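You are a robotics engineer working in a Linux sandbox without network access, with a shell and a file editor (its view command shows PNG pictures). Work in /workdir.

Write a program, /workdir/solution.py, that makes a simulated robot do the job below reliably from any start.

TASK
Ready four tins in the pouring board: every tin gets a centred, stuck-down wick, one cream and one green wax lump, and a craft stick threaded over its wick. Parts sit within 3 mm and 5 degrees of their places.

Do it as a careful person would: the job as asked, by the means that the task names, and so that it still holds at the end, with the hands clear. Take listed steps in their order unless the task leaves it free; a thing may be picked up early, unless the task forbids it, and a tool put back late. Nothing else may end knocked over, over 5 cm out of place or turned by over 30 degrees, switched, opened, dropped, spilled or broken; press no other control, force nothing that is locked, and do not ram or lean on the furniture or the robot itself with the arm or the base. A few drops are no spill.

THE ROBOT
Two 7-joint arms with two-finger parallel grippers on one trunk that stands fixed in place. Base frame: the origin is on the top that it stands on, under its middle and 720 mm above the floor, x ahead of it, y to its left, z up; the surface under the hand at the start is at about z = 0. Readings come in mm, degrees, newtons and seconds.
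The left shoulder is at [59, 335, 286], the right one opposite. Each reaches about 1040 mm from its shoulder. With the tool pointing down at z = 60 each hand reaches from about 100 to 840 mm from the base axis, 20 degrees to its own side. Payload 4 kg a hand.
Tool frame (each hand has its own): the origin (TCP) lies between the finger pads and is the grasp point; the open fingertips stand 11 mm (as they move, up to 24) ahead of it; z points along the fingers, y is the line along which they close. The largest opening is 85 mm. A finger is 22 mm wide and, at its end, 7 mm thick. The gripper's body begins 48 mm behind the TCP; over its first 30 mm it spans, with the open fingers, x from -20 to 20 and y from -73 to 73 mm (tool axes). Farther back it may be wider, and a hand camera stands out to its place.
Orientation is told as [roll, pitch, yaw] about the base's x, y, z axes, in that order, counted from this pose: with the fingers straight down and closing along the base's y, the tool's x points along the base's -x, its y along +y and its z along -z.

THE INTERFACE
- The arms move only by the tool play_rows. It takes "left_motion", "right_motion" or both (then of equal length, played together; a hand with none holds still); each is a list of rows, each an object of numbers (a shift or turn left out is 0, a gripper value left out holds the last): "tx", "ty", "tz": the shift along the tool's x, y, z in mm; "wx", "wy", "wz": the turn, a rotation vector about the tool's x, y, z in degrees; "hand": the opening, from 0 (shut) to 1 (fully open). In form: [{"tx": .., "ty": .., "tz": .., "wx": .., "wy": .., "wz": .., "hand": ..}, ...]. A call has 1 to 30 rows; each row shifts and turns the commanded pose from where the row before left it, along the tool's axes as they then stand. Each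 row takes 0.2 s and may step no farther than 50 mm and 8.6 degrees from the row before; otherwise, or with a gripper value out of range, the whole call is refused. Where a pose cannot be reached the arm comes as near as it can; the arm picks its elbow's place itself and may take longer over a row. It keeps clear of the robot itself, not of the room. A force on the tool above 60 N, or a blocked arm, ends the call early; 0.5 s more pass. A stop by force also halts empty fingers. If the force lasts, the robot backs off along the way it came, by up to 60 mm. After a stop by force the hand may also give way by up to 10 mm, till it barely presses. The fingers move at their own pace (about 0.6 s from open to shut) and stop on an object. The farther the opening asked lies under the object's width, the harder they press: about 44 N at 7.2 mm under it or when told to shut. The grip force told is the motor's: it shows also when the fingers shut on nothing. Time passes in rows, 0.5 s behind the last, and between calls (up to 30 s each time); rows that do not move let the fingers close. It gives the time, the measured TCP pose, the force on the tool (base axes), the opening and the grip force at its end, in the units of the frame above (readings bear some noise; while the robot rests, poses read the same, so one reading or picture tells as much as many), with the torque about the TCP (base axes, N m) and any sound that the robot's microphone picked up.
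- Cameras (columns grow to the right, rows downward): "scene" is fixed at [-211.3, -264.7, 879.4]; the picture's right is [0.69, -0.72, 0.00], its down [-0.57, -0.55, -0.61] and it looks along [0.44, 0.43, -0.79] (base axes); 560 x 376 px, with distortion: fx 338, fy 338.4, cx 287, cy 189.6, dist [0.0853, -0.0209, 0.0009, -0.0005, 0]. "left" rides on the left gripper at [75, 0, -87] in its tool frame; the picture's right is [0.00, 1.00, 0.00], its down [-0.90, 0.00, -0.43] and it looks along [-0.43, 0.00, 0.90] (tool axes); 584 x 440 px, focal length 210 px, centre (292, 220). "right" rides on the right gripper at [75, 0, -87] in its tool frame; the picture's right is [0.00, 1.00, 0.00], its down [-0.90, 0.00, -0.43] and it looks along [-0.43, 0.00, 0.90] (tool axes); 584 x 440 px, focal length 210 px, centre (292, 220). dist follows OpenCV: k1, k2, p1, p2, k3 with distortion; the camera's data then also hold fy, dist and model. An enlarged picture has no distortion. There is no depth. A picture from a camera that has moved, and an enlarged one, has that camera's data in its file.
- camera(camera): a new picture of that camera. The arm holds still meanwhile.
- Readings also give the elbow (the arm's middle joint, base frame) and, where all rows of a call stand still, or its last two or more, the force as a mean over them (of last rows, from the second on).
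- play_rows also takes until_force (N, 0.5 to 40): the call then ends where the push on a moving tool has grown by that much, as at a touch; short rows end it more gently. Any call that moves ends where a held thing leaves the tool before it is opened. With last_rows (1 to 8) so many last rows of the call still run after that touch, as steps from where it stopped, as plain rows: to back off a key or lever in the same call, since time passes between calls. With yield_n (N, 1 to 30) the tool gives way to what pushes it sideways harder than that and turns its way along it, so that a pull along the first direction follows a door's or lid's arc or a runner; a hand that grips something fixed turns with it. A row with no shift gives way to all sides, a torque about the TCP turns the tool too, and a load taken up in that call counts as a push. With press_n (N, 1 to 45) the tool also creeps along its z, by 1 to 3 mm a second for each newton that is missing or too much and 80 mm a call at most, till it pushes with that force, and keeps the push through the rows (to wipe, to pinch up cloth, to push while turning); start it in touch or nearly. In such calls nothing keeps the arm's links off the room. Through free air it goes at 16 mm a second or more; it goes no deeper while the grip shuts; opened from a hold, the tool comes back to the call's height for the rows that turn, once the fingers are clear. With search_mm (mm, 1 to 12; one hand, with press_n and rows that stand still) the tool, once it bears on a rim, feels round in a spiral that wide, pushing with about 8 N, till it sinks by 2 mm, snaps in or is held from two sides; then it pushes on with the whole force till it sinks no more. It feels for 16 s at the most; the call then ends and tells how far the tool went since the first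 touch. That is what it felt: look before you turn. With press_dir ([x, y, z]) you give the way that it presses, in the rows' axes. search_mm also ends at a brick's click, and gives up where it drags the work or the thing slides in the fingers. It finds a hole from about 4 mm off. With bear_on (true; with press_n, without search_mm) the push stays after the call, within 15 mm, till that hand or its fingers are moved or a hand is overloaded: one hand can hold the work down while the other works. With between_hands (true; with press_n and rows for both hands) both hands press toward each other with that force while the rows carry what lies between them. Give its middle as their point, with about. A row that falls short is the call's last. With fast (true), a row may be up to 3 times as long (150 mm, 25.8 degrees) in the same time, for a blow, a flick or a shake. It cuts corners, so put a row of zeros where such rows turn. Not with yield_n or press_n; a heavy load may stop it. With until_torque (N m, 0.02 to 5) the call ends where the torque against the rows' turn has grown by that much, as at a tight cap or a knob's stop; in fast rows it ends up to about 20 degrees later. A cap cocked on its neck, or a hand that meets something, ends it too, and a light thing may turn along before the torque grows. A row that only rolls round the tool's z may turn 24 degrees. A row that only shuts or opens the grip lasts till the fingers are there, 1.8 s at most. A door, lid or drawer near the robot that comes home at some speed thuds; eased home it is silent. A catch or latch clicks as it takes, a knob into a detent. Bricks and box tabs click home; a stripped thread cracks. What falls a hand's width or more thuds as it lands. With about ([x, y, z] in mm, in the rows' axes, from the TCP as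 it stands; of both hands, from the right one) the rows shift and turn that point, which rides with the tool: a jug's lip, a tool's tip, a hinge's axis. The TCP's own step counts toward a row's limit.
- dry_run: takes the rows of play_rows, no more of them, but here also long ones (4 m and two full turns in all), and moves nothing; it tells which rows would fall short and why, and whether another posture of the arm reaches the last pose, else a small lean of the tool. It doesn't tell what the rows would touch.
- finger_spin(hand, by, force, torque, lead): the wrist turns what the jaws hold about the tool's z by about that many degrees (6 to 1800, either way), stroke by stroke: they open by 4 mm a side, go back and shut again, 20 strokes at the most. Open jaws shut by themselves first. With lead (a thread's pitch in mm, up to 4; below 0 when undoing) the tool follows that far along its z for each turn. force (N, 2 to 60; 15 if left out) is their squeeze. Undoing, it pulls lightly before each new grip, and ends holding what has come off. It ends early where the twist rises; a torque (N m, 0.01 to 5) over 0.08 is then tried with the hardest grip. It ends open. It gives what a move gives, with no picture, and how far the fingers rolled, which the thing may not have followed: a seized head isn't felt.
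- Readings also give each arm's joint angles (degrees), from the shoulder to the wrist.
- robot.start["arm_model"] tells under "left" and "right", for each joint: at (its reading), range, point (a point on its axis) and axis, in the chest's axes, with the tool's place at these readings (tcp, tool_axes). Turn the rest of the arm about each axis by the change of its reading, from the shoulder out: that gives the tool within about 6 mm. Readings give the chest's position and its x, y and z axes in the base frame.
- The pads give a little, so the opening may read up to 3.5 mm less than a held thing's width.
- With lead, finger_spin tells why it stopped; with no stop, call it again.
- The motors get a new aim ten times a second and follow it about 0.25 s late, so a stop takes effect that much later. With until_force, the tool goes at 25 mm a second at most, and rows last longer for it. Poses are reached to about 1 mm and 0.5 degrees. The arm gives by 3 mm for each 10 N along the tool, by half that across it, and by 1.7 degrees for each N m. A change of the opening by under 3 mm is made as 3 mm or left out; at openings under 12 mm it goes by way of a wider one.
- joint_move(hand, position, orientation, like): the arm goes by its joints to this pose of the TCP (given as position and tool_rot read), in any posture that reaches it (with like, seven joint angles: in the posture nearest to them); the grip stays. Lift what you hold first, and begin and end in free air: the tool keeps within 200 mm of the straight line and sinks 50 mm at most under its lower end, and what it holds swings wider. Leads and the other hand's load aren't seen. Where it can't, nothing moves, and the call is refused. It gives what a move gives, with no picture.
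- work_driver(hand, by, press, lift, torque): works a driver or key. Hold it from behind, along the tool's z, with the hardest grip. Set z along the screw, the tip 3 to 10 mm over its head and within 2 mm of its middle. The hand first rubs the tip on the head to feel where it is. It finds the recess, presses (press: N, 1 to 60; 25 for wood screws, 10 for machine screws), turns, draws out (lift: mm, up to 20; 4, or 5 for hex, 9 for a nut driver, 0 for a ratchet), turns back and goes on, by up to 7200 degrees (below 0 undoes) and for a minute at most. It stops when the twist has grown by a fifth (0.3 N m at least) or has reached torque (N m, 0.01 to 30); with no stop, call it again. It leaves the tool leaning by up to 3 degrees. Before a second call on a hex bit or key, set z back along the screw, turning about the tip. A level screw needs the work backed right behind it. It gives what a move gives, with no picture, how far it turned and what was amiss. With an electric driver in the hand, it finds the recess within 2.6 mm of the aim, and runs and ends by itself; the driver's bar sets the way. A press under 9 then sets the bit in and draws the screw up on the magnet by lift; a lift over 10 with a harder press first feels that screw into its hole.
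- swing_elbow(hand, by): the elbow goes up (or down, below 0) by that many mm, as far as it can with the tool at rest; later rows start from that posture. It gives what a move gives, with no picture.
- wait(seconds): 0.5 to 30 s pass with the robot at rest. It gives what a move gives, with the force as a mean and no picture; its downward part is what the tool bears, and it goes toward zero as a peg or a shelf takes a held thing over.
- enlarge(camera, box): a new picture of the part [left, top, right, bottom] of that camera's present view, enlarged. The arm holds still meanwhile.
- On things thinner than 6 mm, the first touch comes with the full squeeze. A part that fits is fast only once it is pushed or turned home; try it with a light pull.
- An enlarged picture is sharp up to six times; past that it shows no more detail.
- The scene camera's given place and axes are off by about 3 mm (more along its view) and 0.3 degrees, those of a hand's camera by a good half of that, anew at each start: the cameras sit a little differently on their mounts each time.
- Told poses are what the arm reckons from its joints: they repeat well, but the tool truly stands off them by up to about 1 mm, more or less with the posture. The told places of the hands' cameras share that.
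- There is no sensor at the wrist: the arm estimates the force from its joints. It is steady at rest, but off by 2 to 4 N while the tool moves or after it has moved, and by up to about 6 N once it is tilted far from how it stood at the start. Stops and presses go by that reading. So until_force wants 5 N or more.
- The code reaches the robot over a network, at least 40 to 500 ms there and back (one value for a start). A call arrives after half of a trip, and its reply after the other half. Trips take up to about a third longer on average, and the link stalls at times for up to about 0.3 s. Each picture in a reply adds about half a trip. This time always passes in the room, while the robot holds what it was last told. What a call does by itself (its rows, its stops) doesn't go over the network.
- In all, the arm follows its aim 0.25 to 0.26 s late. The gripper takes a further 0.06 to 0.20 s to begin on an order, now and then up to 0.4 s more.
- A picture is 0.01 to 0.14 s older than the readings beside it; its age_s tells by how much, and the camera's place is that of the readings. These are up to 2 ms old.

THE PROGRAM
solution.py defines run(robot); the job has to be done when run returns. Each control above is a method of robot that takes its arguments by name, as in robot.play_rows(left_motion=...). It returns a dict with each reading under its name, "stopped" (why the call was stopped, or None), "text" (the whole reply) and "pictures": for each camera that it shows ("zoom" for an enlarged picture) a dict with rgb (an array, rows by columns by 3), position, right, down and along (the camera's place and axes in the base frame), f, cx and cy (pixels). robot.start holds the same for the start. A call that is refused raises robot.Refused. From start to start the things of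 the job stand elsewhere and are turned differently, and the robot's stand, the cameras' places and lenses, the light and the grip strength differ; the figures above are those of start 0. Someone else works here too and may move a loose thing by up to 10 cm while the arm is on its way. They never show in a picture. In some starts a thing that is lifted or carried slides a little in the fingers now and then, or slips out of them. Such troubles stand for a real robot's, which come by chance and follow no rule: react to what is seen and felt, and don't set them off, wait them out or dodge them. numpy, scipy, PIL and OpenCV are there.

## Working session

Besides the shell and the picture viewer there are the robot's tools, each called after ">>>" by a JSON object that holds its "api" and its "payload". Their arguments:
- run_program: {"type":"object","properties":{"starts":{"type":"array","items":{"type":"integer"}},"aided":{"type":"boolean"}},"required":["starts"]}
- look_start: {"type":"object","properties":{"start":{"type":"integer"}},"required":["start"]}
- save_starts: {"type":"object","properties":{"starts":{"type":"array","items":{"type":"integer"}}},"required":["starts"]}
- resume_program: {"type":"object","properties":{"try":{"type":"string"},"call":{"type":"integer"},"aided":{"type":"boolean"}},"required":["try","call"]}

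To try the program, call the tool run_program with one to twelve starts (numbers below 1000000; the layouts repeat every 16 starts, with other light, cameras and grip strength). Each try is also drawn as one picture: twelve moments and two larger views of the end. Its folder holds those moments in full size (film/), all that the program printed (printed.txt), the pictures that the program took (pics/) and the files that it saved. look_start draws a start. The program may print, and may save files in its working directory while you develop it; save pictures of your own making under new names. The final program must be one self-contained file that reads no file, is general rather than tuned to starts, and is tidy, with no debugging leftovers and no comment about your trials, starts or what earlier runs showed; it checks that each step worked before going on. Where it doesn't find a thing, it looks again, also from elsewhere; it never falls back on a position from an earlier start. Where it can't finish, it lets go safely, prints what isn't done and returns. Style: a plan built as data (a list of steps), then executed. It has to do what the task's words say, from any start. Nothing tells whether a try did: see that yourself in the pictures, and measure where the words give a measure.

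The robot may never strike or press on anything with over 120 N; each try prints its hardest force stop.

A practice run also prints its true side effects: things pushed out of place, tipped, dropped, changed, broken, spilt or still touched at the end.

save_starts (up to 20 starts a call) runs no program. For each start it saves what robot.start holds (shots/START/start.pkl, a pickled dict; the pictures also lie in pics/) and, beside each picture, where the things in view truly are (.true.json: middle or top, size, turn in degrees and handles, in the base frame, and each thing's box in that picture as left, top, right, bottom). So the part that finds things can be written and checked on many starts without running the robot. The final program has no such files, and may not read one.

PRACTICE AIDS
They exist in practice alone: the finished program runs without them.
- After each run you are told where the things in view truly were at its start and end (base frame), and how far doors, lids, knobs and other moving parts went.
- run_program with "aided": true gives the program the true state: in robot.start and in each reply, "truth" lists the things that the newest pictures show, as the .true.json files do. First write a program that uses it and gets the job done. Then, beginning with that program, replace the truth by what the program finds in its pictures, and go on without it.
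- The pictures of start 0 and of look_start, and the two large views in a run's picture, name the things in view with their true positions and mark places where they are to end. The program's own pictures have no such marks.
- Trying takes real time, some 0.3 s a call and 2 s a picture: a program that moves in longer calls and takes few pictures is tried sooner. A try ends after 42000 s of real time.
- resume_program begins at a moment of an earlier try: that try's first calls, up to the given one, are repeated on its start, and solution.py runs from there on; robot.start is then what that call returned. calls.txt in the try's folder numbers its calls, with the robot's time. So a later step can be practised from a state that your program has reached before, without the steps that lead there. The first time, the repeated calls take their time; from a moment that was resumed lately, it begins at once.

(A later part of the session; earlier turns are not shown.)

```bash
cd /workdir && cat src/60_room.py
```

```text
# ------------------------------------------------------------------ the workplace

LOOKOUT = 219.0


class Room:
    """What is known of the table and of all that stands on it."""

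    def __init__(self):
        self.table, self.half_size = pose(), (0.0, 0.0)
        self.fixtures = ROBOT_POSTS
        self.things = []

    def blocks(self, ignore=()):
        return self.fixtures + [thing.block() for thing in self.things if thing not in ignore]

    def on_table(self, points, margin):
        """Which points lie on the table, that far from its edges and from all that is fixed."""
        inside = np.abs(carry(inverse(self.table), points)[..., :2]) < np.array(self.half_size) - margin
        probes = np.concatenate([points * [1, 1, 0], np.zeros(points.shape[:-1] + (1,))], axis=-1)
        return inside.all(axis=-1) & (block_gaps(probes[..., None, :], self.fixtures) > margin)

    def loose(self, kind):
        return [thing for thing in self.things if thing.kind is kind and thing.slot is None]

    def lacks(self, kind):
        return sum(thing.kind is kind for thing in self.things) < kind.count

    def in_slot(self, slot):
        return [thing for thing in self.things if thing.slot == slot]

    def move_board(self, board, at):
        """Take over a new pose of the board, for what stands in it too."""
        before = inverse(board.pose)
        board.seen_at(at)
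        for thing in self.things:
            if thing.slot is not None:
                thing.pose = board.pose @ before @ thing.pose

    def note(self, view, around, span, kinds=KINDS):
        """Bring the list of things up to date with a view. Gives those that it shows."""
        eye, shown = view.pose[:3, 3], []

        def allowed(points):
            fronts = [thing.block() for thing in self.things if thing.kind in (TIN, STICK, WICK)
                      and kind is not BOARD and (thing in shown or thing.slot is not None)]
            rays = points[:, None] + (eye - points)[:, None] * np.linspace(0, 0.8, 14)[:, None] ** 2
            probes = np.dstack([rays, np.zeros(rays.shape[:2])])
            in_the_open = self.on_table(points, -15) & (block_gaps(probes, self.fixtures) > -15)
            return in_the_open & (block_gaps(probes, fronts) > 1) if fronts else in_the_open

        for kind in kinds:
            for seen in spot(kind, view, around, span, allowed, self.loose(kind)):
                same = [thing for thing in self.loose(kind) if kind is BOARD or thing.is_near(seen.pose)]
                if not same:
                    self.things.append(seen)
                elif kind is BOARD:
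                    self.move_board(same[0], seen.pose)
                else:
                    same[0].seen_at(seen.pose)
                shown += same[:1] or [seen]
        mask = view.table_mask()
        for thing in [thing for kind in kinds[1:] for thing in self.loose(kind) if thing not in shown]:
            if view.from_above(mask, grid_of(thing.pose, 6, 6, 3, thing.pose[2, 3]))[0].mean() > 0.8:
                self.things.remove(thing)
        return shown


class Workplace:
    """Both arms in the room, and the ways in which they look about."""

    def __init__(self, robot):
        self.link, self.room = Link(robot), Room()
        left, right = self.arms = [Arm(self.link, self.room, side) for side in SHOULDERS]
        left.partner, right.partner = right, left
        self.overviews = []

    @staticmethod
    def perch(arm, bearing):
        """A pose high up and close to the arm's own base."""
        return pose(*arm.linkage.shoulder[:2], yaw=bearing) @ pose(260, 0, 450) @ FINGERS_DOWN

    def map_room(self):
        """Draw both hands in and up, look all round, and note the walls and the card."""
        for arm in self.arms:
            out = arm.tool[:2, 3] - arm.linkage.shoulder[:2]
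            bearing = np.degrees(np.arctan2(out[1], out[0]))
            perch = self.perch(arm, np.clip(bearing, 0, 20) if arm.side == "left" else bearing)
            drawn_in = frame(arm.tool[:3, :3], perch[:3, 3])
            arm.move((raised(arm.aim, 40), 40, WIDEST), (drawn_in, 45))
            if abs(arm.joints[2]) > 45:
                self.link.call("swing_elbow", hand=arm.side, by=300)
        views = []
        for arm in self.arms:
            posture = arm.linkage.postures(frame(self.perch(arm, 20)[:3, :3], arm.aim[:3, 3]))[0]
            own = []
            for roll in np.array([120, 0, -120]) * (1 if arm.joints[6] > 0 else -1):
                posture[6] = roll
                if own:
                    arm.move((arm.linkage.tool(posture), 40))
                else:
                    arm.joint_move(arm.linkage.tool(posture), posture)
                own.append(arm.camera.take())
            arm.camera.learn_table_tone(own)
            views += own
        self.room.table, self.room.half_size, fixtures = map_table(views)
        self.room.fixtures = ROBOT_POSTS + fixtures
        self.overviews = views
        for arm in self.arms:
            arm.rest = self.resting_posture(arm)

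    def resting_posture(self, arm):
        """Up and out of the other arm's way, as far to its own side as the walls allow."""
        rest = arm.joints
        out = arm.tool[:2, 3] - arm.linkage.shoulder[:2]
        outward = np.sign(arm.linkage.shoulder[1])
        for bearing in np.arange(np.degrees(np.arctan2(out[1], out[0])), 100 * outward, 8 * outward):
            posture = arm.linkage.postures(self.perch(arm, bearing))[0]
            spheres = arm.linkage.spheres(posture[None], hand_spheres(WIDEST))
            if block_gaps(spheres, self.room.fixtures)[0] < 30:
                break
            rest = posture
        return rest

    def viewpoint(self, arm, point, distance, yaw, turns=range(-150, 181, 30), aside=5.0):
        """The cost, pose and posture with which an arm best looks down on a point.

        The hand is turned as little as may be from the yaw. The point lies so many degrees
        aside of the tool's direction, towards the fingers.
        """
        best = (np.inf, None, None)
        offset = pose(*(distance * np.tan(np.radians(aside)), 0, -distance) - CAMERA_MOUNT[:3, 3])
        for extra, slant, turn in sorted((12 * abs(slant) + 0.8 * abs(turn), slant, turn)
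                                         for slant in range(-45, 46, 15) for turn in turns):
            if extra < best[0]:
                tool = pose(*point, yaw + turn, slant) @ FINGERS_DOWN @ offset
                cost, posture = arm.posture_for([tool], arm.opening, margin=12, beat=best[0] - extra)
                best = min(best, (cost + extra, tool, posture), key=lambda view: view[0])
        return best

    def look_down(self, arm, point, tool):
        """Bring a camera straight over a point, on the way to a tool pose."""
        _, over, posture = self.viewpoint(arm, point, max(LOOKOUT, tool[2, 3] + 88) - point[2],
                                          heading(tool), aside=0)
        if over is None:
            raise Trouble("the camera cannot be brought over the place")
        arm.travel(over, posture)

    def look_over(self, point, distance):
        """Look down on a point with the arm that does it best, and note what is there."""
        options = [(arm, *self.viewpoint(arm, point, distance, heading(arm.tool))) for arm in self.arms]
        arm, _, tool, posture = min(options, key=lambda option: option[1] + 150 * option[0].resting)
        if tool is None:
            raise Trouble("no camera can be brought over that place")
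        arm.travel(tool, posture)
        for left in (30, 262):
            view = arm.camera.take([left, 15, left + 292, 235])
            ray = view.pose[:3, :3] @ np.r_[(PICTURE_SIZE / 2 - view.centre) / view.focal, 1]
            self.room.note(view, view.pose[:3, 3] + unit(ray) * distance * 1.2, 0.85 * distance)

    def search(self, kinds, near=None):
        """Look over the table, and once more from nearer, till all things of these kinds are known."""
        room = self.room
        half_x, half_y = room.half_size
        for distance, pitch in ((470, 340), (300, 210)):
            points = carry(room.table, list(itertools.product(
                np.linspace(0.6 * pitch - half_x, half_x - 0.7 * pitch, round(2 * half_x / pitch)),
                np.arange(half_y - 0.7 * pitch, -half_y, -pitch), [0])))
            points = [point for point in points
                      if room.on_table(point, -60) and length(point - (300, 200, 0)) < 850]
            here = points[0] if near is None else near
            while points and any(map(room.lacks, kinds)):
                point = points.pop(int(np.argmin(length(np.array(points) - here))))
                with suppress(Trouble):
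                    self.look_over(point, distance)
                here = (here + point) / 2 if near is None else near

    def calibrate(self, arm):
        """Find how an arm's camera sits on its mount, by looking at one thing from all sides."""
        camera, shoulder = arm.camera, arm.linkage.shoulder
        marks = sorted((thing for kind in (BOARD, TIN, STICK) for thing in self.room.loose(kind)),
                       key=lambda thing: abs(length((thing.middle - shoulder)[:2]) - 420)
                       + 300 * (not self.room.on_table(thing.middle, 150)))
        for mark in marks[:4]:
            if camera.calibrated:
                return
            bearing = np.degrees(np.arctan2(*(mark.middle - shoulder)[1::-1]))
            side = np.sign(wrapped(heading(arm.tool) - bearing)) or 1
            views = []
            for turn, distance, aside in ((90, 210, 0), (90, 210, 20), (0, 330, 13),
                                          (-90, 210, 20), (-90, 210, 0)):
                _, tool, posture = self.viewpoint(arm, mark.middle, distance,
                                                  bearing + side * turn, [0], aside)
                if tool is not None:
                    arm.travel(tool, posture)
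                    views.append(camera.close_up(mark.cloud))
            if len(views) >= 4:
                freedom = (5, 5, 0.4, 0.05, 0.05, 5 if mark.kind.period else 0)
                level = min(mark.kind.rests_at, key=lambda height: abs(height - mark.pose[2, 3]))
                guess = pose(*mark.pose[:2, 3], level, heading(mark.pose))
                _, support = fit(mark.kind.parts, guess, views, freedom, camera=camera)
                camera.calibrated = support > 0.7 and all(abs(camera.mount_error) < 3 * MOUNT_SPREAD)
                camera.mount_error *= camera.calibrated
```

```bash
cd /workdir && head -c 28000 src/70_job.py
```

```text
# ------------------------------------------------------------------ handling

RECESS_FLOOR, TIN_FLOOR, TIN_RIM = 8.0, 11.0, 48.0
CARRY_HEIGHT = 95.0
LEVEL = 7.0
TRIES = 6
LUMP_RADIUS = 16.7
ANY_TURN = tuple(range(0, 360, 15))

# Where the tool stands in a held thing's frame, how unwelcome that is, and the turns
# against its place with which the thing may then be put down.
Grip = namedtuple("Grip", "tool cost turns")
# The thing's width, the openings to take it and to let it go, its place in a slot, its grips,
# and the parts by which it is watched in the hand.
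Handling = namedtuple("Handling", "width open_to let_go place grips marks")


def grips(height, width, tilts, turns, depth=None, aside=0.0):
    """Grips in which the pads, that far from their tips, meet the thing at a height."""
    back = 0.0 if depth is None else fingertip(width) - depth
    return [Grip(pose(aside, 0, height, pitch=tilt) @ FINGERS_DOWN @ pose(z=-back),
                 5 * abs(tilt) + 2 * max(0, tilt) + 20 * max(0, aside), turns) for tilt in tilts]


# A lump is held off its middle, so that the fingers fit into the tin's mouth.
LUMP_GRIPS = grips(5, 16, [0], (0,), 0, -12.5) + grips(5, 16, [0], (180,), 0, 12.5)
LUMP_RELAY_GRIPS = [grip for tilt in (0, -20, 20, -35, 35, -48, -60)
                    for grip in grips(9 + abs(tilt) / 8, 16, [tilt], ANY_TURN, 5)]
HANDLING = {
    TIN: Handling(58.9, 78, 70, pose(z=RECESS_FLOOR),
                  grips(25, 59, (0, -15, 15, -30, 30, -45, -58), ANY_TURN, 7), [MOUTH]),
    WICK: Handling(2.4, 20, 14, pose(z=TIN_FLOOR),
                   grips(56, 2, (0, -15, 15, -30, 30), ANY_TURN, 9), [FOOT]),
    CREAM: Handling(16, 27, 19, pose(-LUMP_RADIUS, 0, TIN_FLOOR, 180), LUMP_GRIPS, CREAM.parts),
    GREEN: Handling(16, 27, 19, pose(LUMP_RADIUS, 0, TIN_FLOOR), LUMP_GRIPS, GREEN.parts),
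    STICK: Handling(18, 29, 23, pose(z=TIN_RIM, yaw=90),
                    grips(1, 18, (0, -12, 12), (0, 180), 4, -4), STICK.parts),
}
PRESSING = Handling(0, 0, 0, pose(z=TIN_FLOOR), grips(0, 0, (0, -10, 10), ANY_TURN, 0), [])


class Moved(Trouble):
    """A thing is not where it was seen before."""


# How an arm gets to a tool pose: the thing's turn, the first pose on the way and the posture there.
Approach = namedtuple("Approach", "cost turn start posture")
NO_APPROACH = Approach(np.inf, None, None, None)
Transfer = namedtuple("Transfer", "cost arm thing grip approach")
NO_TRANSFER = Transfer(np.inf, None, None, None, None)


def cheaper(first, second):
    return second if second.cost < first.cost else first


def hover(at, grip):
    """The tool pose over a thing's pose at which that thing would clear all others."""
    return raised(at @ grip, CARRY_HEIGHT - at[2, 3])


def best_approach(arm, at, grip, turns, opening, ignore):
    """The best way for an arm to come down on a thing's pose with a grip."""
    best = NO_APPROACH
    for turn in turns:
        turned = at @ pose(yaw=turn)
        way = [hover(turned, grip), turned @ grip]
        cost, posture = arm.posture_for(way, opening, ignore, beat=best.cost)
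        best = cheaper(best, Approach(cost, turn, way[0], posture))
    return best


def way_down(transfer, opening):
    """The tool poses high over a thing, with the fingertips just above it, and round it."""
    at, grip = transfer.thing.upright @ pose(yaw=transfer.approach.turn), transfer.grip.tool
    lowest = carry(at @ grip, hand_spheres(opening)[:12, :3])[:, 2].min()
    return [hover(at, grip), raised(at @ grip, transfer.thing.block().top + 12 - lowest), at @ grip]


class Hands(Workplace):
    """Taking things, keeping track of them in the fingers, and putting them down."""

    def __init__(self, robot):
        super().__init__(robot)
        self.holder = self.held = self.in_hand = self.as_seen = None

    def measure(self, thing, above, aside=None):
        """Fit a loose thing's pose to a close picture from above, and its height to a second one."""
        kind, views = thing.kind, [above, aside] if aside else [above]
        turn = 8 if kind.period else 0
        at, support = fit(kind.parts, thing.upright, views, (4, 4, 3, 0, 0, turn))
        level = min(kind.rests_at, key=lambda height: abs(height - at[2, 3]))
        at, _ = fit_level(kind.parts[:1], raised(at, level - at[2, 3]), above, turn)
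        if support < 0.85 and kind.period:
            leaning = fit(kind.parts, thing.pose, views, (4, 4, 3, 20, 20, turn))
            if leaning[1] > support + 0.1 and lean(leaning[0]) > LEVEL:
                at, support = leaning
        last, last_support = fit(kind.parts, at, views[-1:], (4, 4, 0.5, 0, 0, turn))
        if min(support, last_support) < 0.5 or apart(at, last) > 3:
            raise Moved(f"the {kind.name} is not as it was seen")
        thing.pose, thing.support = at, support

    def take(self, transfer):
        """Look at a thing once more, from above and from close by, and pick it up."""
        _, arm, thing, grip, approach = transfer
        kind, opening = thing.kind, HANDLING[thing.kind].open_to
        planned, level = thing.pose, lean(thing.pose) < LEVEL

        def confirm():
            if thing not in shown or apart(planned, thing.pose) > 15:
                raise Moved(f"the {kind.name} is not where it was seen")
            if arm.posture_for(way_down(transfer, opening), opening, [thing], 0.5)[1] is None:
                raise Moved(f"something stands too near the {kind.name}")

        arm.grip(opening)
        self.look_down(arm, thing.middle, approach.start)
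        shown = self.room.note(arm.camera.take(), thing.middle, 150)
        if thing not in shown and thing in self.room.things:
            self.room.things.remove(thing)
        confirm()
        above = arm.camera.close_up(thing.cloud)
        self.measure(thing, above)
        arm.travel(approach.start, approach.posture)
        arm.move(*[(tool, 25) for tool in way_down(transfer, opening)[:2]])
        self.measure(thing, above, arm.camera.close_up(thing.cloud))
        if level and lean(thing.pose) > LEVEL:
            raise Moved(f"the {kind.name} leans")
        confirm()
        self.pick_up(transfer)

    def pick_up(self, transfer):
        """Come down on a thing whose pose is known, grip it and lift it."""
        _, arm, thing, _, approach = transfer
        kind, handling = thing.kind, HANDLING[thing.kind]
        _, just_above, goal = way_down(transfer, arm.opening)
        arm.move((just_above, 15))
        if arm.move((goal, 5), until_force=9):
            if arm.aim[2, 3] - goal[2, 3] > 3.5:
                raise Moved(f"the fingers met something beside the {kind.name}")
            goal = raised(arm.aim, 1.5)
        arm.settle(goal)
        arm.grip(max(0, handling.width - 7.5))
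        in_hand = inverse(arm.tool) @ thing.pose @ pose(yaw=approach.turn)
        if not 0.8 * handling.width < arm.opening < 1.4 * handling.width + 1:
            raise Moved(f"the fingers missed the {kind.name}")
        self.room.things.remove(thing)
        in_hand[1, 3] = 0
        self.hold(arm, thing, in_hand)
        self.as_seen, _ = self.seen_in_hand(in_hand, (3, 3, 3, 0, 1, 1))
        arm.move((raised(arm.aim, 5), 1.3), (raised(arm.aim, CARRY_HEIGHT - thing.pose[2, 3]), 25))

    def hold(self, arm, thing, in_hand):
        self.holder, self.held, self.in_hand = arm, thing, in_hand
        points = Thing(thing.kind, in_hand).cloud[::9]
        arm.load = np.column_stack([points, np.full(len(points), 3.0)])

    def forget_held(self):
        self.holder.load = np.zeros((0, 4))
        self.holder = self.held = self.in_hand = None

    def seen_in_hand(self, guess, freedom):
        """The held thing's pose in the tool frame as the camera has it, and the fit's support."""
        arm, kind = self.holder, self.held.kind
        view = arm.camera.close_up(Thing(kind, arm.tool @ guess).cloud)
        tool = view.told @ inverse(CAMERA_MOUNT)
        marks = [(carry(guess, cloud), change) for cloud, change in HANDLING[kind].marks]
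        moved, support = fit(marks, tool, [view], freedom, 7)
        return inverse(tool) @ moved @ guess, support

    def check_hold(self):
        """See whether the held thing has slid along the fingers, and allow for that."""
        arm, thing = self.holder, self.held
        if arm.opening < 0.8 * HANDLING[thing.kind].width:
            raise Dropped("it slipped out of the fingers")
        now, thing.support = self.seen_in_hand(self.as_seen, (0, 0.5, 5, 0, 0, 0))
        self.slide = (now - self.as_seen)[:3, 3]  #dev
        if abs(now - self.as_seen)[2, 3] > 1:
            self.hold(arm, thing, now @ inverse(self.as_seen) @ self.in_hand)
            self.as_seen = now

    def tool_for(self, at):
        """The tool pose that brings the held thing to a pose."""
        return at @ inverse(self.in_hand)

    def bring(self, at, step=25.0, within=0.45):
        """Carry the held thing straight to a pose, and exactly."""
        self.holder.move((self.tool_for(at), step))
        self.holder.settle(self.tool_for(at), self.in_hand[:3, 3], within)

    def let_go(self, opening, slot=None):
        """Open the fingers where the held thing stands, and draw the hand up and away."""
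        arm, thing = self.holder, self.held
        thing.pose, thing.slot = arm.tool @ self.in_hand, slot
        above = raised(arm.tool, CARRY_HEIGHT - thing.pose[2, 3])
        arm.grip(opening)
        self.forget_held()
        self.room.things.append(thing)
        arm.move((raised(arm.aim, above[2, 3] - arm.aim[2, 3]), 12))
        return thing

    def free_spots(self):
        """Places of bare table with room for a hand round them."""
        room = self.room
        points = grid_of(room.table, *room.half_size, 10.0)
        bare = bare_table(self.overviews, points).astype(np.uint8)
        points = points[::3, ::3][cv2.distanceTransform(bare, cv2.DIST_L2, 3)[::3, ::3] > 5.5]
        probes = np.column_stack([points, np.zeros(len(points))])[:, None]
        return points[room.on_table(points, 90) & (block_gaps(probes, room.blocks()) > 65)]

    def set_aside(self, takers):
        """Put the held thing on the bare table, where one of these arms can take it well."""
        arm, handling = self.holder, HANDLING[self.held.kind]
        spots = self.free_spots()

        def off_range(other):
            return (np.abs(length(spots[:, :2] - other.linkage.shoulder[:2]) - 480) - 150).clip(0)

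        costs = (np.min([off_range(taker) for taker in takers], axis=0) + off_range(arm)
                 + 0.1 * length(spots - arm.tool[:3, 3]))
        carried = Thing(self.held.kind, arm.tool @ self.in_hand).upright
        self.in_hand = inverse(arm.tool) @ carried
        for point in spots[np.argsort(costs)[:60:3]]:
            approach = best_approach(arm, pose(*point), inverse(self.in_hand), ANY_TURN,
                                     handling.open_to, ())
            if approach.cost < 250:
                at = pose(*point, approach.turn)
                arm.travel(approach.start, approach.posture)
                self.bring(raised(at, 12), within=2)
                arm.touch(14, step=2)
                return self.let_go(handling.open_to)
        raise Trouble("there is no free place on the table")


# ------------------------------------------------------------------ the job

class Job(Hands):
    """The steps that ready the tins."""

    def __init__(self, robot):
        super().__init__(robot)
        self.tried = Counter()

    @property
    def board(self):
        if self.room.lacks(BOARD):
            raise Trouble("the board was not found")
        return self.room.loose(BOARD)[0]

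    def place_of(self, handling, slot):
        """Where a thing belongs in a slot."""
        return self.board.pose @ pose(SLOTS[slot]) @ handling.place

    def way_in(self, arm, handling, slot, grip):
        return best_approach(arm, self.place_of(handling, slot), grip.tool, grip.turns, handling.let_go,
                             self.room.in_slot(slot) + [self.board] * bool(self.room.in_slot(slot)))

    def options(self, handling, slot):
        """The arms and grips with which a place can be reached, the cheapest first."""
        options = [(grip.cost + 100 * arm.resting + 100 * (not arm.camera.calibrated)
                    + self.way_in(arm, handling, slot, grip).cost, arm, grip)
                   for arm in self.arms for grip in handling.grips]
        options = sorted((option for option in options if option[0] < np.inf), key=lambda o: o[0])
        if not options:
            raise Trouble("no arm reaches that recess")
        return options

    def choose(self, kind, options, things):
        """The best transfer of one of the things, given arms and grips with what they cost."""
        best, turns = NO_TRANSFER, range(0, 360, kind.period or 15)
        for grip_cost, arm, grip in sorted(options, key=lambda option: option[0]):
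            for thing in things:
                cost = grip_cost + 150 * self.tried[thing, arm, id(grip)]
                if cost < best.cost:
                    approach = best_approach(arm, thing.upright, grip.tool, turns,
                                             HANDLING[kind].open_to, [thing])
                    best = cheaper(best, Transfer(cost + approach.cost, arm, thing, grip, approach))
        return best

    def fetch(self, kind, slot):
        """Take a thing of a kind in a grip with which it can be put into a slot. Gives the grip."""
        if not self.room.loose(kind):
            self.search([kind])
        things = self.room.loose(kind)
        if not things:
            raise Trouble(f"no {kind.name} was found")
        options = self.options(HANDLING[kind], slot)
        transfer = self.choose(kind, options, [thing for thing in things if lean(thing.pose) < LEVEL])
        relay = transfer.arm is None
        if relay:
            spare = LUMP_RELAY_GRIPS if kind in (CREAM, GREEN) else HANDLING[kind].grips
            transfer = self.choose(kind, [(grip.cost + 100 * arm.resting, arm, grip)
                                          for arm in self.arms for grip in spare], things)
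        if transfer.arm is None:
            raise Trouble(f"no {kind.name} can be reached")
        self.tried[transfer.thing, transfer.arm, id(transfer.grip)] += 1
        self.calibrate(transfer.arm)
        self.take(transfer)
        if relay:
            self.set_aside([arm for _, arm, _ in options])
            raise Moved(f"the {kind.name} was set down for a better grip")
        return transfer.grip

    def take_back(self, thing):
        """Pick a thing up again that is not quite in its place. Gives the grip."""
        handling = HANDLING[thing.kind]
        cost, arm, grip = self.options(handling, thing.slot)[0]
        approach = self.way_in(arm, handling, thing.slot, grip)
        arm.grip(handling.let_go)
        arm.travel(approach.start, approach.posture)
        self.pick_up(Transfer(cost, arm, thing, grip, approach))
        return grip

    def come_over(self, arm, handling, slot, grip):
        """Bring a hand over a place, and measure the board on the way. Gives that place."""
        approach = self.way_in(arm, handling, slot, grip)
        if approach.posture is not None:
            self.look_into(arm, slot, approach.start)
            approach = self.way_in(arm, handling, slot, grip)
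        if approach.posture is None:
            raise Trouble("the way to the recess is not clear")
        arm.travel(approach.start, approach.posture)
        return self.place_of(handling, slot) @ pose(yaw=approach.turn)

    def look_into(self, arm, slot, tool):
        """Look straight down into a slot, and measure the board anew by that view."""
        mouth, level = (RIM, RECESS_FLOOR) if self.room.in_slot(slot) else (RECESS, 0)
        board, seat = self.board, pose(SLOTS[slot], 0, level)
        for _ in range(3):
            self.look_down(arm, carry(board.pose, (SLOTS[slot], 0, TIN_FLOOR)), tool)
            view = arm.camera.close_up(carry(board.pose @ seat, mouth[0]), 30)
            by_edges, edge_support = fit(BOARD.parts, board.pose, [view], (4, 4, 3, 0, 0, 3), 7)
            guess = raised(by_edges, -by_edges[2, 3]) @ seat
            at, support = fit_level([mouth], guess, view, reach=10)
            self.supports = (edge_support, support)  #dev
            if min(edge_support, support) > 0.5 and abs(inverse(guess) @ at)[1, 3] < 4:
                self.room.move_board(board, at @ inverse(seat))
                return view
            if board not in self.room.note(arm.camera.take(), board.middle, 150, [BOARD]):
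                self.look_over(board.middle, 470)
        raise Trouble("the board is not where it was seen")

    def set_tin(self, at, slot):
        self.bring(raised(at, 15))
        self.holder.touch(19, force=10, step=1.5)
        if (self.holder.tool @ self.in_hand - at)[2, 3] > 8.2:
            raise Trouble("the tin does not enter its recess")

    def press_tin(self, slot):
        """Push a tin home, with the shut fingers on its floor."""
        _, arm, grip = self.options(PRESSING, slot)[0]
        arm.grip(0)
        home = self.come_over(arm, PRESSING, slot, grip) @ grip.tool
        above = arm.aim
        arm.move((raised(home, 48), 25))
        arm.settle(raised(home, 48), within=0.6)
        if arm.touch(36, force=12, step=5):
            raise Trouble("the fingers do not pass into the tin")
        for beyond in (12, 17):
            arm.move((raised(home, -beyond), 2.5), *[(raised(home, -beyond), 1)] * 3)
            short = arm.tool[2, 3] - home[2, 3]
            print("pressed", round(short, 1), arm.reading("contact_force"))  #dev
            if short < 2:
                break
        arm.move((raised(home, 10), 6), (above, 20))
        if short >= 2:
            raise Trouble("the tin does not go home")

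    def stick_wick(self, at, slot):
        """Set a wick's foot on the floor and keep it pressed there while the glue takes."""
        self.bring(raised(at, 5))
        if not self.holder.touch(13):
            raise Trouble("the wick's foot does not meet the floor")
        self.holder.move(*[(raised(self.holder.aim, -5), 5)] * 16)

    def lay_lump(self, at, slot):
        """Pass the tin's mouth nearer to its middle, then go outwards and down."""
        outward = unit((at - self.place_of(PRESSING, slot))[:3, 3])
        entry = pose(*-3.7 * outward) @ at
        self.holder.move((self.tool_for(raised(entry, 70)), 25))
        self.bring(raised(entry, 42), within=0.8)
        if self.holder.move((self.tool_for(raised(entry, 26)), 5), (self.tool_for(raised(at, 16)), 4),
                            (self.tool_for(raised(at, 6)), 5), until_force=7):
            raise Trouble("the lump does not pass into the tin")
        self.bring(raised(at, 5))
        self.holder.touch(5.5)

    def thread_stick(self, at, slot):
        """Lower a stick with its hole over the wick till it lies on the rim."""
        at[:2, 3] = self.placed(WICK, slot).pose[:2, 3]
        self.bring(raised(at, 34), within=0.35)
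        self.holder.move((self.tool_for(raised(at, 27)), 1), (self.tool_for(raised(at, 0.5)), 3),
                         until_force=6)
        if (self.holder.tool @ self.in_hand - at)[2, 3] > 6:
            raise Trouble("the wick does not pass through the hole")

    def placed(self, kind, slot):
        return next((thing for thing in self.room.in_slot(slot) if thing.kind is kind), None)

    def inspect(self, arm, thing):
        """Look at a thing in its slot. Tells whether it sits well within the tolerance."""
        kind = thing.kind
        view = self.look_into(arm, thing.slot, arm.aim)
        if kind is TIN:
            return True
        place = self.place_of(HANDLING[kind], thing.slot)
        thing.pose, thing.support = fit_level(HANDLING[kind].marks, place, view, 5 * bool(kind.period))
        print("inspected", twist_of(inverse(place) @ thing.pose), round(thing.support, 2))  #dev
        if thing.support < 0.35:
            self.room.things.remove(thing)
            raise Trouble(f"the {kind.name} is not seen in its place")
        return apart(place, thing.pose) < 2.2 and abs(heading(inverse(place) @ thing.pose)) < 4

    def furnish(self, slot, kind, put):
        """Bring a thing into its place in a slot, unless it sits there already."""
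        handling, thing = HANDLING[kind], self.placed(kind, slot)
        if thing and self.inspect(self.options(handling, slot)[0][1], thing):
            return
        grip = self.take_back(thing) if thing else self.fetch(kind, slot)
        arm = self.holder
        at = self.come_over(arm, handling, slot, grip)
        self.check_hold()
        put(self, at, slot)
        if not self.inspect(arm, self.let_go(handling.let_go, slot)):
            raise Trouble(f"the {kind.name} is off its place")

    def survey(self):
        self.map_room()
        self.search(KINDS)

    def recover(self):
        """After a step went wrong: lift the hands clear and empty them."""
        for arm in self.arms:
            if not arm.resting:
                if arm is not self.holder:
                    arm.grip(min(WIDEST, arm.opening + 8))
                arm.move((raised(arm.aim, max(0, 135 - arm.aim[2, 3])), 15))
        if self.holder:
            self.set_aside(self.arms)

    def perform(self, step):
        """Try a step till it works, or has failed too often. Tells whether it worked."""
        self.tried.clear()
        for _ in range(TRIES):
            try:
                step.action(self, *step.arguments)
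                return True
            except Trouble as trouble:
                print(f"{step.name}: {trouble}")
                if isinstance(trouble, Dropped):
                    self.forget_held()
                try:
                    self.recover()
                except Trouble as trouble:
                    print(f"{step.name}: {trouble}")
        return False


Step = namedtuple("Step", "name needs action arguments")


def make_plan():
    slots = list(enumerate(f"tin {number}" for number in range(1, len(SLOTS) + 1)))
    plan = [Step("survey", [], Job.survey, ())]
    for slot, tin in slots:
        plan += [Step(f"{tin} set in", ["survey"], Job.furnish, (slot, TIN, Job.set_tin)),
                 Step(f"{tin} pressed home", [f"{tin} set in"], Job.press_tin, (slot,))]
    for kind, put in ((WICK, Job.stick_wick), (CREAM, Job.lay_lump), (GREEN, Job.lay_lump)):
        plan += [Step(f"{kind.name} in {tin}", [f"{tin} pressed home"], Job.furnish, (slot, kind, put))
                 for slot, tin in slots]
    plan += [Step(f"stick on {tin}", [f"wick in {tin}"], Job.furnish, (slot, STICK, Job.thread_stick))
             for slot, tin in slots]
    return plan
```

```bash
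cd /workdir && cat build.sh dev/full.py dev/tilt.py dev/sub.py dev/load.py dev/res.py
```

```text
#!/bin/sh
# ./build.sh -> clean solution.py ; ./build.sh dev/x.py -> with spy and dev run()
cd /workdir
if [ $# -eq 0 ]; then cat src/*.py | grep -v "#dev$" > solution.py; else cat src/*.py dev/spy.py "$@" > solution.py; fi
python3 -m py_compile solution.py
NAMES={'pouring board':BOARD,'small gold tin':TIN,'sticky-footed wick':WICK,'soy wax lump':CREAM,'green wax lump':GREEN,'drilled craft stick':STICK}
np.set_printoptions(precision=1,suppress=True,linewidth=200)
def run(robot):
    import builtins
    spy=Spy(robot);lines=[];spy.extra['states']={}
    def log(*a): lines.append(f'[{len(spy.calls)} {spy.st["time"]:.0f}s] '+' '.join(map(str,a)))
    globals()["print"]=lambda *a:log("!!" if ":" in str(a[0]) else " ",*a)
    def wrap(name,after):
        f=getattr(Job,name)
        def g(self,*a,**k):
            r=f(self,*a,**k);after(self,r,*a);return r
        setattr(Job,name,g)
    wrap('measure',lambda j,r,t,*v:len(v)>1 and log('  measure',twist_of(t.pose),round(t.support,2)))
    wrap('take',lambda j,r,t,*a:log('  took',t.arm.side,'cost',round(t.cost),'grip',t.grip.cost,'open',t.arm.opening,'inhand',twist_of(t.grip.tool@j.in_hand)) or setattr(j,'g',t.grip))
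    wrap('check_hold',lambda j,r,*a:log('  hold',j.slide,round(j.held.support,2)))
    wrap('look_into',lambda j,r,*a:log('  board',twist_of(j.board.pose)[[0,1,5]],np.int32(np.array(j.supports)*100)))
    wrap('let_go',lambda j,r,*a:log('  let go',twist_of(inverse(j.place_of(HANDLING[r.kind],r.slot))@r.pose) if r.slot is not None else twist_of(r.pose)))
    wrap('search',lambda j,r,*a:log('  found',[sum(t.kind is k for t in j.room.things) for k in KINDS]))
    job=Job(spy);plan=make_plan();first=0;failed=set()
    if 'RESUME' in globals():
        first,state=RESUME[0],pickle.loads(RESUME[1]);r=job.room
        r.table,r.half_size,fx,th,arms=state;r.fixtures=[Block(*b) for b in fx];r.things=[Thing(KINDS[k],p,1.,s) for k,p,s in th]
        for a,(rest,tone,err,cal) in zip(job.arms,arms): a.rest=rest;a.camera.table_tone=tone;a.camera.mount_error=err;a.camera.calibrated=cal
    try:
        for i,step in list(enumerate(plan))[first:globals().get('LAST',99)]:
            r=job.room
            spy.extra['states'][i]=(len(spy.calls),pickle.dumps((r.table,r.half_size,[tuple(b) for b in r.fixtures],[(KINDS.index(t.kind),t.pose,t.slot) for t in r.things],[(a.rest,a.camera.table_tone,a.camera.mount_error,a.camera.calibrated) for a in job.arms])))
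            spy.tag=f'{i:02d} {step.name}';log(spy.tag);
            if failed&set(step.needs) or not job.perform(step): failed.add(step.name);log('FAILED',step.name)
            if sum('!!' in l for l in lines)>14: break
        if 'after' in globals(): spy.tag='after';after(job,spy,log)
    except Exception: log(traceback.format_exc());builtins.print("CRASH")
    for a in job.arms: spy.extra[a.side]=(a.camera.table_tone,a.camera.mount_error);log(a.side,np.round(a.camera.mount_error,2).tolist())
    open('log.txt','w').write('\n'.join(lines)+'\n');spy.save()
def after(job,spy,log):
    B=job.board.pose;best=None
    for arm in job.arms:
        for slot in (1,2):
            for turn in (45,135,225,315):
                for sg in (1,-1):
                    g=B@pose(SLOTS[slot],0,38,turn)@FINGERS_DOWN;P=B@pose(z=130)
                    way=[raised(g,90),g,raised(g,110)]+[P@pose(roll=sg*a)@inverse(P)@raised(g,110) for a in (20,40,60)]
                    Q=np.array([arm.linkage.postures(t)[0] for t in way])
                    if np.isfinite(Q).all() and np.abs(np.diff(Q,axis=0)).max()<45 and arm.clearance(Q,hand_spheres(60),arm.partner.body(arm.partner.rest),job.room.things).min()>5:
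                        c=awkwardness(Q).max()+100*arm.resting
                        if best is None or c<best[0]: best=(c,arm,way,Q[0])
    _,arm,way,q=best
    def wicks(tag):
        for c in ("scene",):
            r=spy.camera(camera=c);b=[t for t in r['truth'] if 'pouring' in t['name']]
            log(tag,c,[t['tilt'] for t in b],[(carry(inverse(arm.tool@inverse(way[1])@B),t['centre']).round().tolist(),t['tilt']) for t in r['truth'] if 'wick' in t['name'] and 'foot' in t['name']])
    arm.grip(68);arm.travel(way[0],q);arm.move((way[1],10));arm.grip(50);wicks('flat')
    arm.move((way[2],8));arm.move(*[(t,8) for t in way[3:]]);spy.wait(seconds=3);wicks('tilted')
    arm.move(*[(t,8) for t in way[4:1:-1]]);arm.move((raised(way[1],1),8));arm.grip(68);arm.move((way[0],10))
    for s in range(4): job.look_into(arm,s,arm.aim)
    arm.retire()
def sub(f,a,b,n=1):
    f=f if '/' in f else [g for g in __import__('glob').glob(f'/workdir/src/{f}*')][0]
    s=open(f).read();assert a in s,(f,a);open(f,'w').write(s.replace(a,b,n))
def cut(f,a,b,new):
    f=f if '/' in f else [g for g in __import__('glob').glob(f'/workdir/src/{f}*')][0]
    s=open(f).read();i=s.index(a);k=s.index(b,i+1) if b else len(s);open(f,'w').write(s[:i]+new+s[k:])
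import glob,pickle,sys,json,os
sys.path.insert(0,'/workdir/dev')
from an import save
for _f in sorted(glob.glob('/workdir/src/[0-8]*.py')): exec(compile(open(_f).read(),_f,'exec'))
np.set_printoptions(precision=2,suppress=True,linewidth=200)
def robot_spheres(st):
    out=[]
    for h in ('left','right'):
        out.append(Linkage(h).spheres(np.array(st[h+'_joint angles'])[None],hand_spheres(min(85,st[h+'_opening'])))[0])
    return np.vstack(out)
def draw_block(im,b,cells,col):
    T=pose(b.x,b.y,0,b.yaw);hx,hy=b.half_x+b.radius,b.half_y+b.radius
    P=carry(T,[(hx,hy,0),(-hx,hy,0),(-hx,-hy,0),(hx,-hy,0)]);c=cells[1,0,0]-cells[0,0,0]
    cv2.polylines(im,[np.int32(np.round((P[:,1::-1]-cells[0,0,1::-1])/c))],True,col,1)
def load(r):
    d=pickle.load(open(f'/workdir/runs/{r}/spy.pkl','rb'))
    for l in d['log']: l[2]['rgb']=cv2.imdecode(l[2]['rgb'],1)
    return d
def views(d,tag=None,cams=None):
    if 'cams' not in d:
        d['cams']={h:Camera(None) for h in ('left','right')}
        for h,c in d['cams'].items():
            V=[View(p,c,robot_spheres(st)) for t,cc,p,st,tr in d['log'] if cc==h and t=='map']
            if V: c.learn_table_tone(V)
            if h in d['extra']: c.table_tone,c.mount_error=d['extra'][h]
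    out=[]
    for i,(t,c,p,st,tr) in enumerate(d['log']):
        if tag is None or (tag in t if isinstance(tag,str) else i in tag):
            v=View(p,d['cams'][c],robot_spheres(st));v.rgb=p['rgb'];v.st=st;v.truth=tr;v.tag=t;v.i=i;v.side=c
            r,pi,y=st[c+'_tool_rot'];v.tool=pose(*st[c+'_position'],y,pi,r)@TOLD_ZERO;out.append(v)
    return out
def overlay(v,things,im=None,col=(255,0,255),label=True):
    im=v.rgb.copy() if im is None else im
    for t in things:
        for cl,_ in t.kind.parts:
            P,_n=outline(v,t.pose,cl);px=v.pixels(carry(t.pose,P))
            for u in px[::max(1,len(px)//60)]: cv2.circle(im,tuple(np.int32(np.clip(u,-999,999)*8)),6,col,-1,cv2.LINE_AA,3)
        if label: cv2.putText(im,f'{t.kind.name[0]}{t.support*100:.0f}',tuple(np.int32(np.clip(px.max(0),10,[540,430]))),0,.4,(0,0,255),1)
    return im
def job_at(r,step,call=None):
    d=pickle.load(open(f'/workdir/runs/{r}/spy.pkl','rb'));n,s=d['extra']['states'][step];st={}
    for c in d['calls'][:call or n]: st.update(c[3])
    class R: start=st
    job=Job(R);r=job.room
    r.table,r.half_size,fx,th,arms=pickle.loads(s);r.fixtures=[Block(*b) for b in fx];r.things=[Thing(KINDS[k],p,1.,s) for k,p,s in th]
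    for a,(rest,tone,err,cal) in zip(job.arms,arms): a.rest=rest;a.camera.table_tone=tone;a.camera.mount_error=err;a.camera.calibrated=cal
    return job
# python3 dev/res.py 027_65 step [first [last]] > dev/r.py ; ./build.sh dev/full.py dev/r.py ; prints call number to stderr
import pickle,sys
d=pickle.load(open(f'/workdir/runs/{sys.argv[1].replace("_","_start")}/spy.pkl','rb'));a=list(map(int,sys.argv[2:]));n,s=d['extra']['states'][a[0]]
print(f'RESUME=({a[1] if len(a)>1 else a[0]},{s!r})');print(n,file=sys.stderr)
if len(a)>2: print(f'LAST={a[2]}')
```

```bash
cd /workdir && cat dev/score.py dev/tr.sh dev/calls.py dev/show.py dev/near.py; cat dev/prot.py; ls runs shots dev
```

```text
# python3 dev/score.py 027 [-v]: end state of aided tries against truth (before the 'after' hook)
import pickle,glob,sys,numpy as np
R=[]
for r in sorted(glob.glob(f'/workdir/runs/{sys.argv[1]}*')):
    d=pickle.load(open(r+'/spy.pkl','rb'));best={}
    for c in d['calls']:
        T=c[3].get('truth') or []
        if c[0]=='after': break
        B=[t for t in T if t['name']=='pouring board']
        if B: b=B[0]
        elif 'b' not in dir(): continue
        a=np.radians(b['yaw']);u=np.array([np.cos(a),np.sin(a)]);v=np.array([-u[1],u[0]])
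        for tin in [t for t in T if t['name']=='small gold tin' and 26<t['centre'][2]<36]:
            p=np.array(tin['centre'][:2]);s=int(round(((p-b['centre'][:2])@u+114)/76));best[s,'T']=(0,0,tin['centre'][2]-28,0,tin['tilt'])
            for t in T:
                k={'sticky-footed wick':'W','soy wax lump':'C','green wax lump':'G','drilled craft stick':'S'}.get(t['name']);q=t['centre'][:2]-p
                if k and np.hypot(*q)<28 and t['centre'][2]<54:
                    per={'W':1e-9,'S':180}.get(k,90)
                    best[s,k]=(abs(q@u)-16.2 if k in 'CG' else q@u,q@v,t['centre'][2]-{'W':44.5,'S':49}.get(k,19.5),(t['yaw']-b['yaw']+per/2)%per-per/2,t['tilt'])
    bad=[f'{k}{s}:'+(str(np.round(best[s,k],1).tolist()) if (s,k) in best else '?') for s in range(4) for k in 'TWCGS' if (s,k) not in best or np.linalg.norm(best[s,k][:3])>(.9 if k=='T' else 2.4) or max(map(abs,best[s,k][3:]))>2.5]
    L=[x[0] for (s,k),x in best.items() if k in 'CG'];R+=L;print(r[14:],*bad)
print('lump radial',np.mean(R).round(2),np.std(R).round(2))
#!/bin/sh
# dev/tr.sh 027 : troubles of all tries of a run
for d in /workdir/runs/$1*; do echo "== $(basename $d) $(tail -1 $d/log.txt | cut -d']' -f1)]"; grep -E '!!|FAILED|found|Error' $d/log.txt | sed -E 's/ [0-9]+s\]/]/; s/!! //' | awk '{k=$0; sub(/^\[[0-9]+\] +/,"",k); if(k==p) printf " %s",$1; else printf "%s%s",(NR>1?"\n":""),substr($0,1,170); p=k} END{print ""}'; done
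# python3 dev/calls.py 026_68 from to
import pickle,sys,numpy as np
d=pickle.load(open(f'/workdir/runs/{sys.argv[1].replace("_","_start")}/spy.pkl','rb'))
for n in range(int(sys.argv[2]),min(int(sys.argv[3]),len(d['calls']))+1):
    tag,name,kw,r=d['calls'][n-1]
    h=kw.get('hand') or kw.get('camera') or ('left' if 'left_motion' in kw else 'right')
    if name in('camera','enlarge'): print(n,name,h);continue
    rows=kw.get(h+'_motion',[])
    print(n,name[:5],h[0],len(rows),kw.get('until_force',''),f'{r["time"]:.0f}s',r[h+'_position'],np.round(r[h+'_tool_rot']),'F',np.round(r[h+'_contact_force']),'o',r[h+'_opening'],(r['stopped'] or '')[:70],r.get('sound',''))
# python3 dev/show.py scale run:call,call ...   (picture taken at or just before that call)
exec(open('/workdir/dev/load.py').read())
ims=[];sc=float(sys.argv[1])
for a in sys.argv[2:]:
    r,cs=a.split(':');d=pickle.load(open(glob.glob(f'/workdir/runs/{r.replace("_","_start")}/spy.pkl')[0],'rb'))
    for c in map(int,cs.split(',')):
        i=max(i for i,l in enumerate(d['log']) if l[3]['call']<=c);l=d['log'][i]
        im=cv2.resize(cv2.imdecode(l[2]['rgb'],1),None,fx=sc,fy=sc,interpolation=cv2.INTER_AREA)
        cv2.putText(im,f'{r} c{l[3]["call"]} i{i}',(4,14),0,.5,(255,0,0),1);ims.append(im)
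save(ims,W=1800)
# python3 dev/near.py 027_67 x y radius from to : truth near a point when it changes
import pickle,sys,numpy as np
d=pickle.load(open(f'/workdir/runs/{sys.argv[1].replace("_","_start")}/spy.pkl','rb'));x,y,r,a,b=map(float,sys.argv[2:7]);seen=set()
for n,c in enumerate(d['calls'],1):
    if a<=n<=b:
        o=[(t['name'].split()[-1] if 'lump' not in t['name'] else t['name'][:5],*map(int,t['centre']),int(t['yaw']),t['tilt']) for t in c[3].get('truth',[]) if np.hypot(t['centre'][0]-x,t['centre'][1]-y)<r and (len(sys.argv)<8 or sys.argv[7] in t['name'])]
        o=[t for t in o if t not in seen];seen|=set(o)
        if o: print(n,*o)
PROTOCOLS='''
O={'hand':14/85}
def touch(n=12,**k): rows([{'tz':1}]*n,until_force=6,**k)
def mk(push):
    def f(c):
        touch();p=arm.tool;rows([{'tz':2}]+[{}]*5+[dict(O,tz=2)]+[{'tz':2}]*3);rows([{'tz':-8}]*2)
        if push:
            rows([{'ty':(5.8+push)/6}]*6);y=(inverse(p)@arm.tool)[1,3]-(arm.opening-2.5)/2;T=[t['tilt'] for t in spy.truth if 'footed' in t['name'] and length((t['centre']-c[:3,3])[:2])<33]
            rows([{'ty':-(5.8+push)/6}]*6);return f'{y:.1f}/{T}'
    f.__name__=f'push{push}';return f
P=[mk(p) for p in (0,.4,.9,1.8,4)]
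order=P*6
'''
dev:
an.py
calls.py
dims.py
e1.py
e10.py
e11.py
e12.py
e13.py
e2.py
e3.py
e4.py
e5.py
e6.py
e7.py
e8.py
e9.py
ev.py
full.py
g1.py
glue.py
hdr.py
inhand.py
layouts.pkl
lib0.py
load.py
mklay.py
near.py
prot.py
r.py
res.py
score.py
show.py
slides.py
spy.py
sub.py
tilt.py
tr.sh

runs:
002_start1
003_start12
004_start4
005_start4
006_start4
007_start4
008_start4
009_start4
010_start4
011_start4
012_start4
013_start4
014_start4
015_start4
016_start4
017_start4
018_start4
019_start0
019_start1
019_start13
019_start2
019_start5
019_start6
023_start44
023_start53
024_start68
025_start64
025_start65
025_start67
025_start68
026_start64
026_start65
026_start67
026_start68
027_start64
027_start65
027_start67
027_start68
027_start70
027_start71
028_start65
029_start65
030_start65
031_start65
032_start65

shots:
0
1
10
11
12
13
14
15
16
17
2
20
27
3
36
4
40
41
42
43
44
45
46
47
48
49
5
50
51
52
53
54
55
56
57
58
59
6
60
61
62
63
64
65
66
67
68
69
7
70
71
72
73
74
75
76
77
78
79
8
9
```

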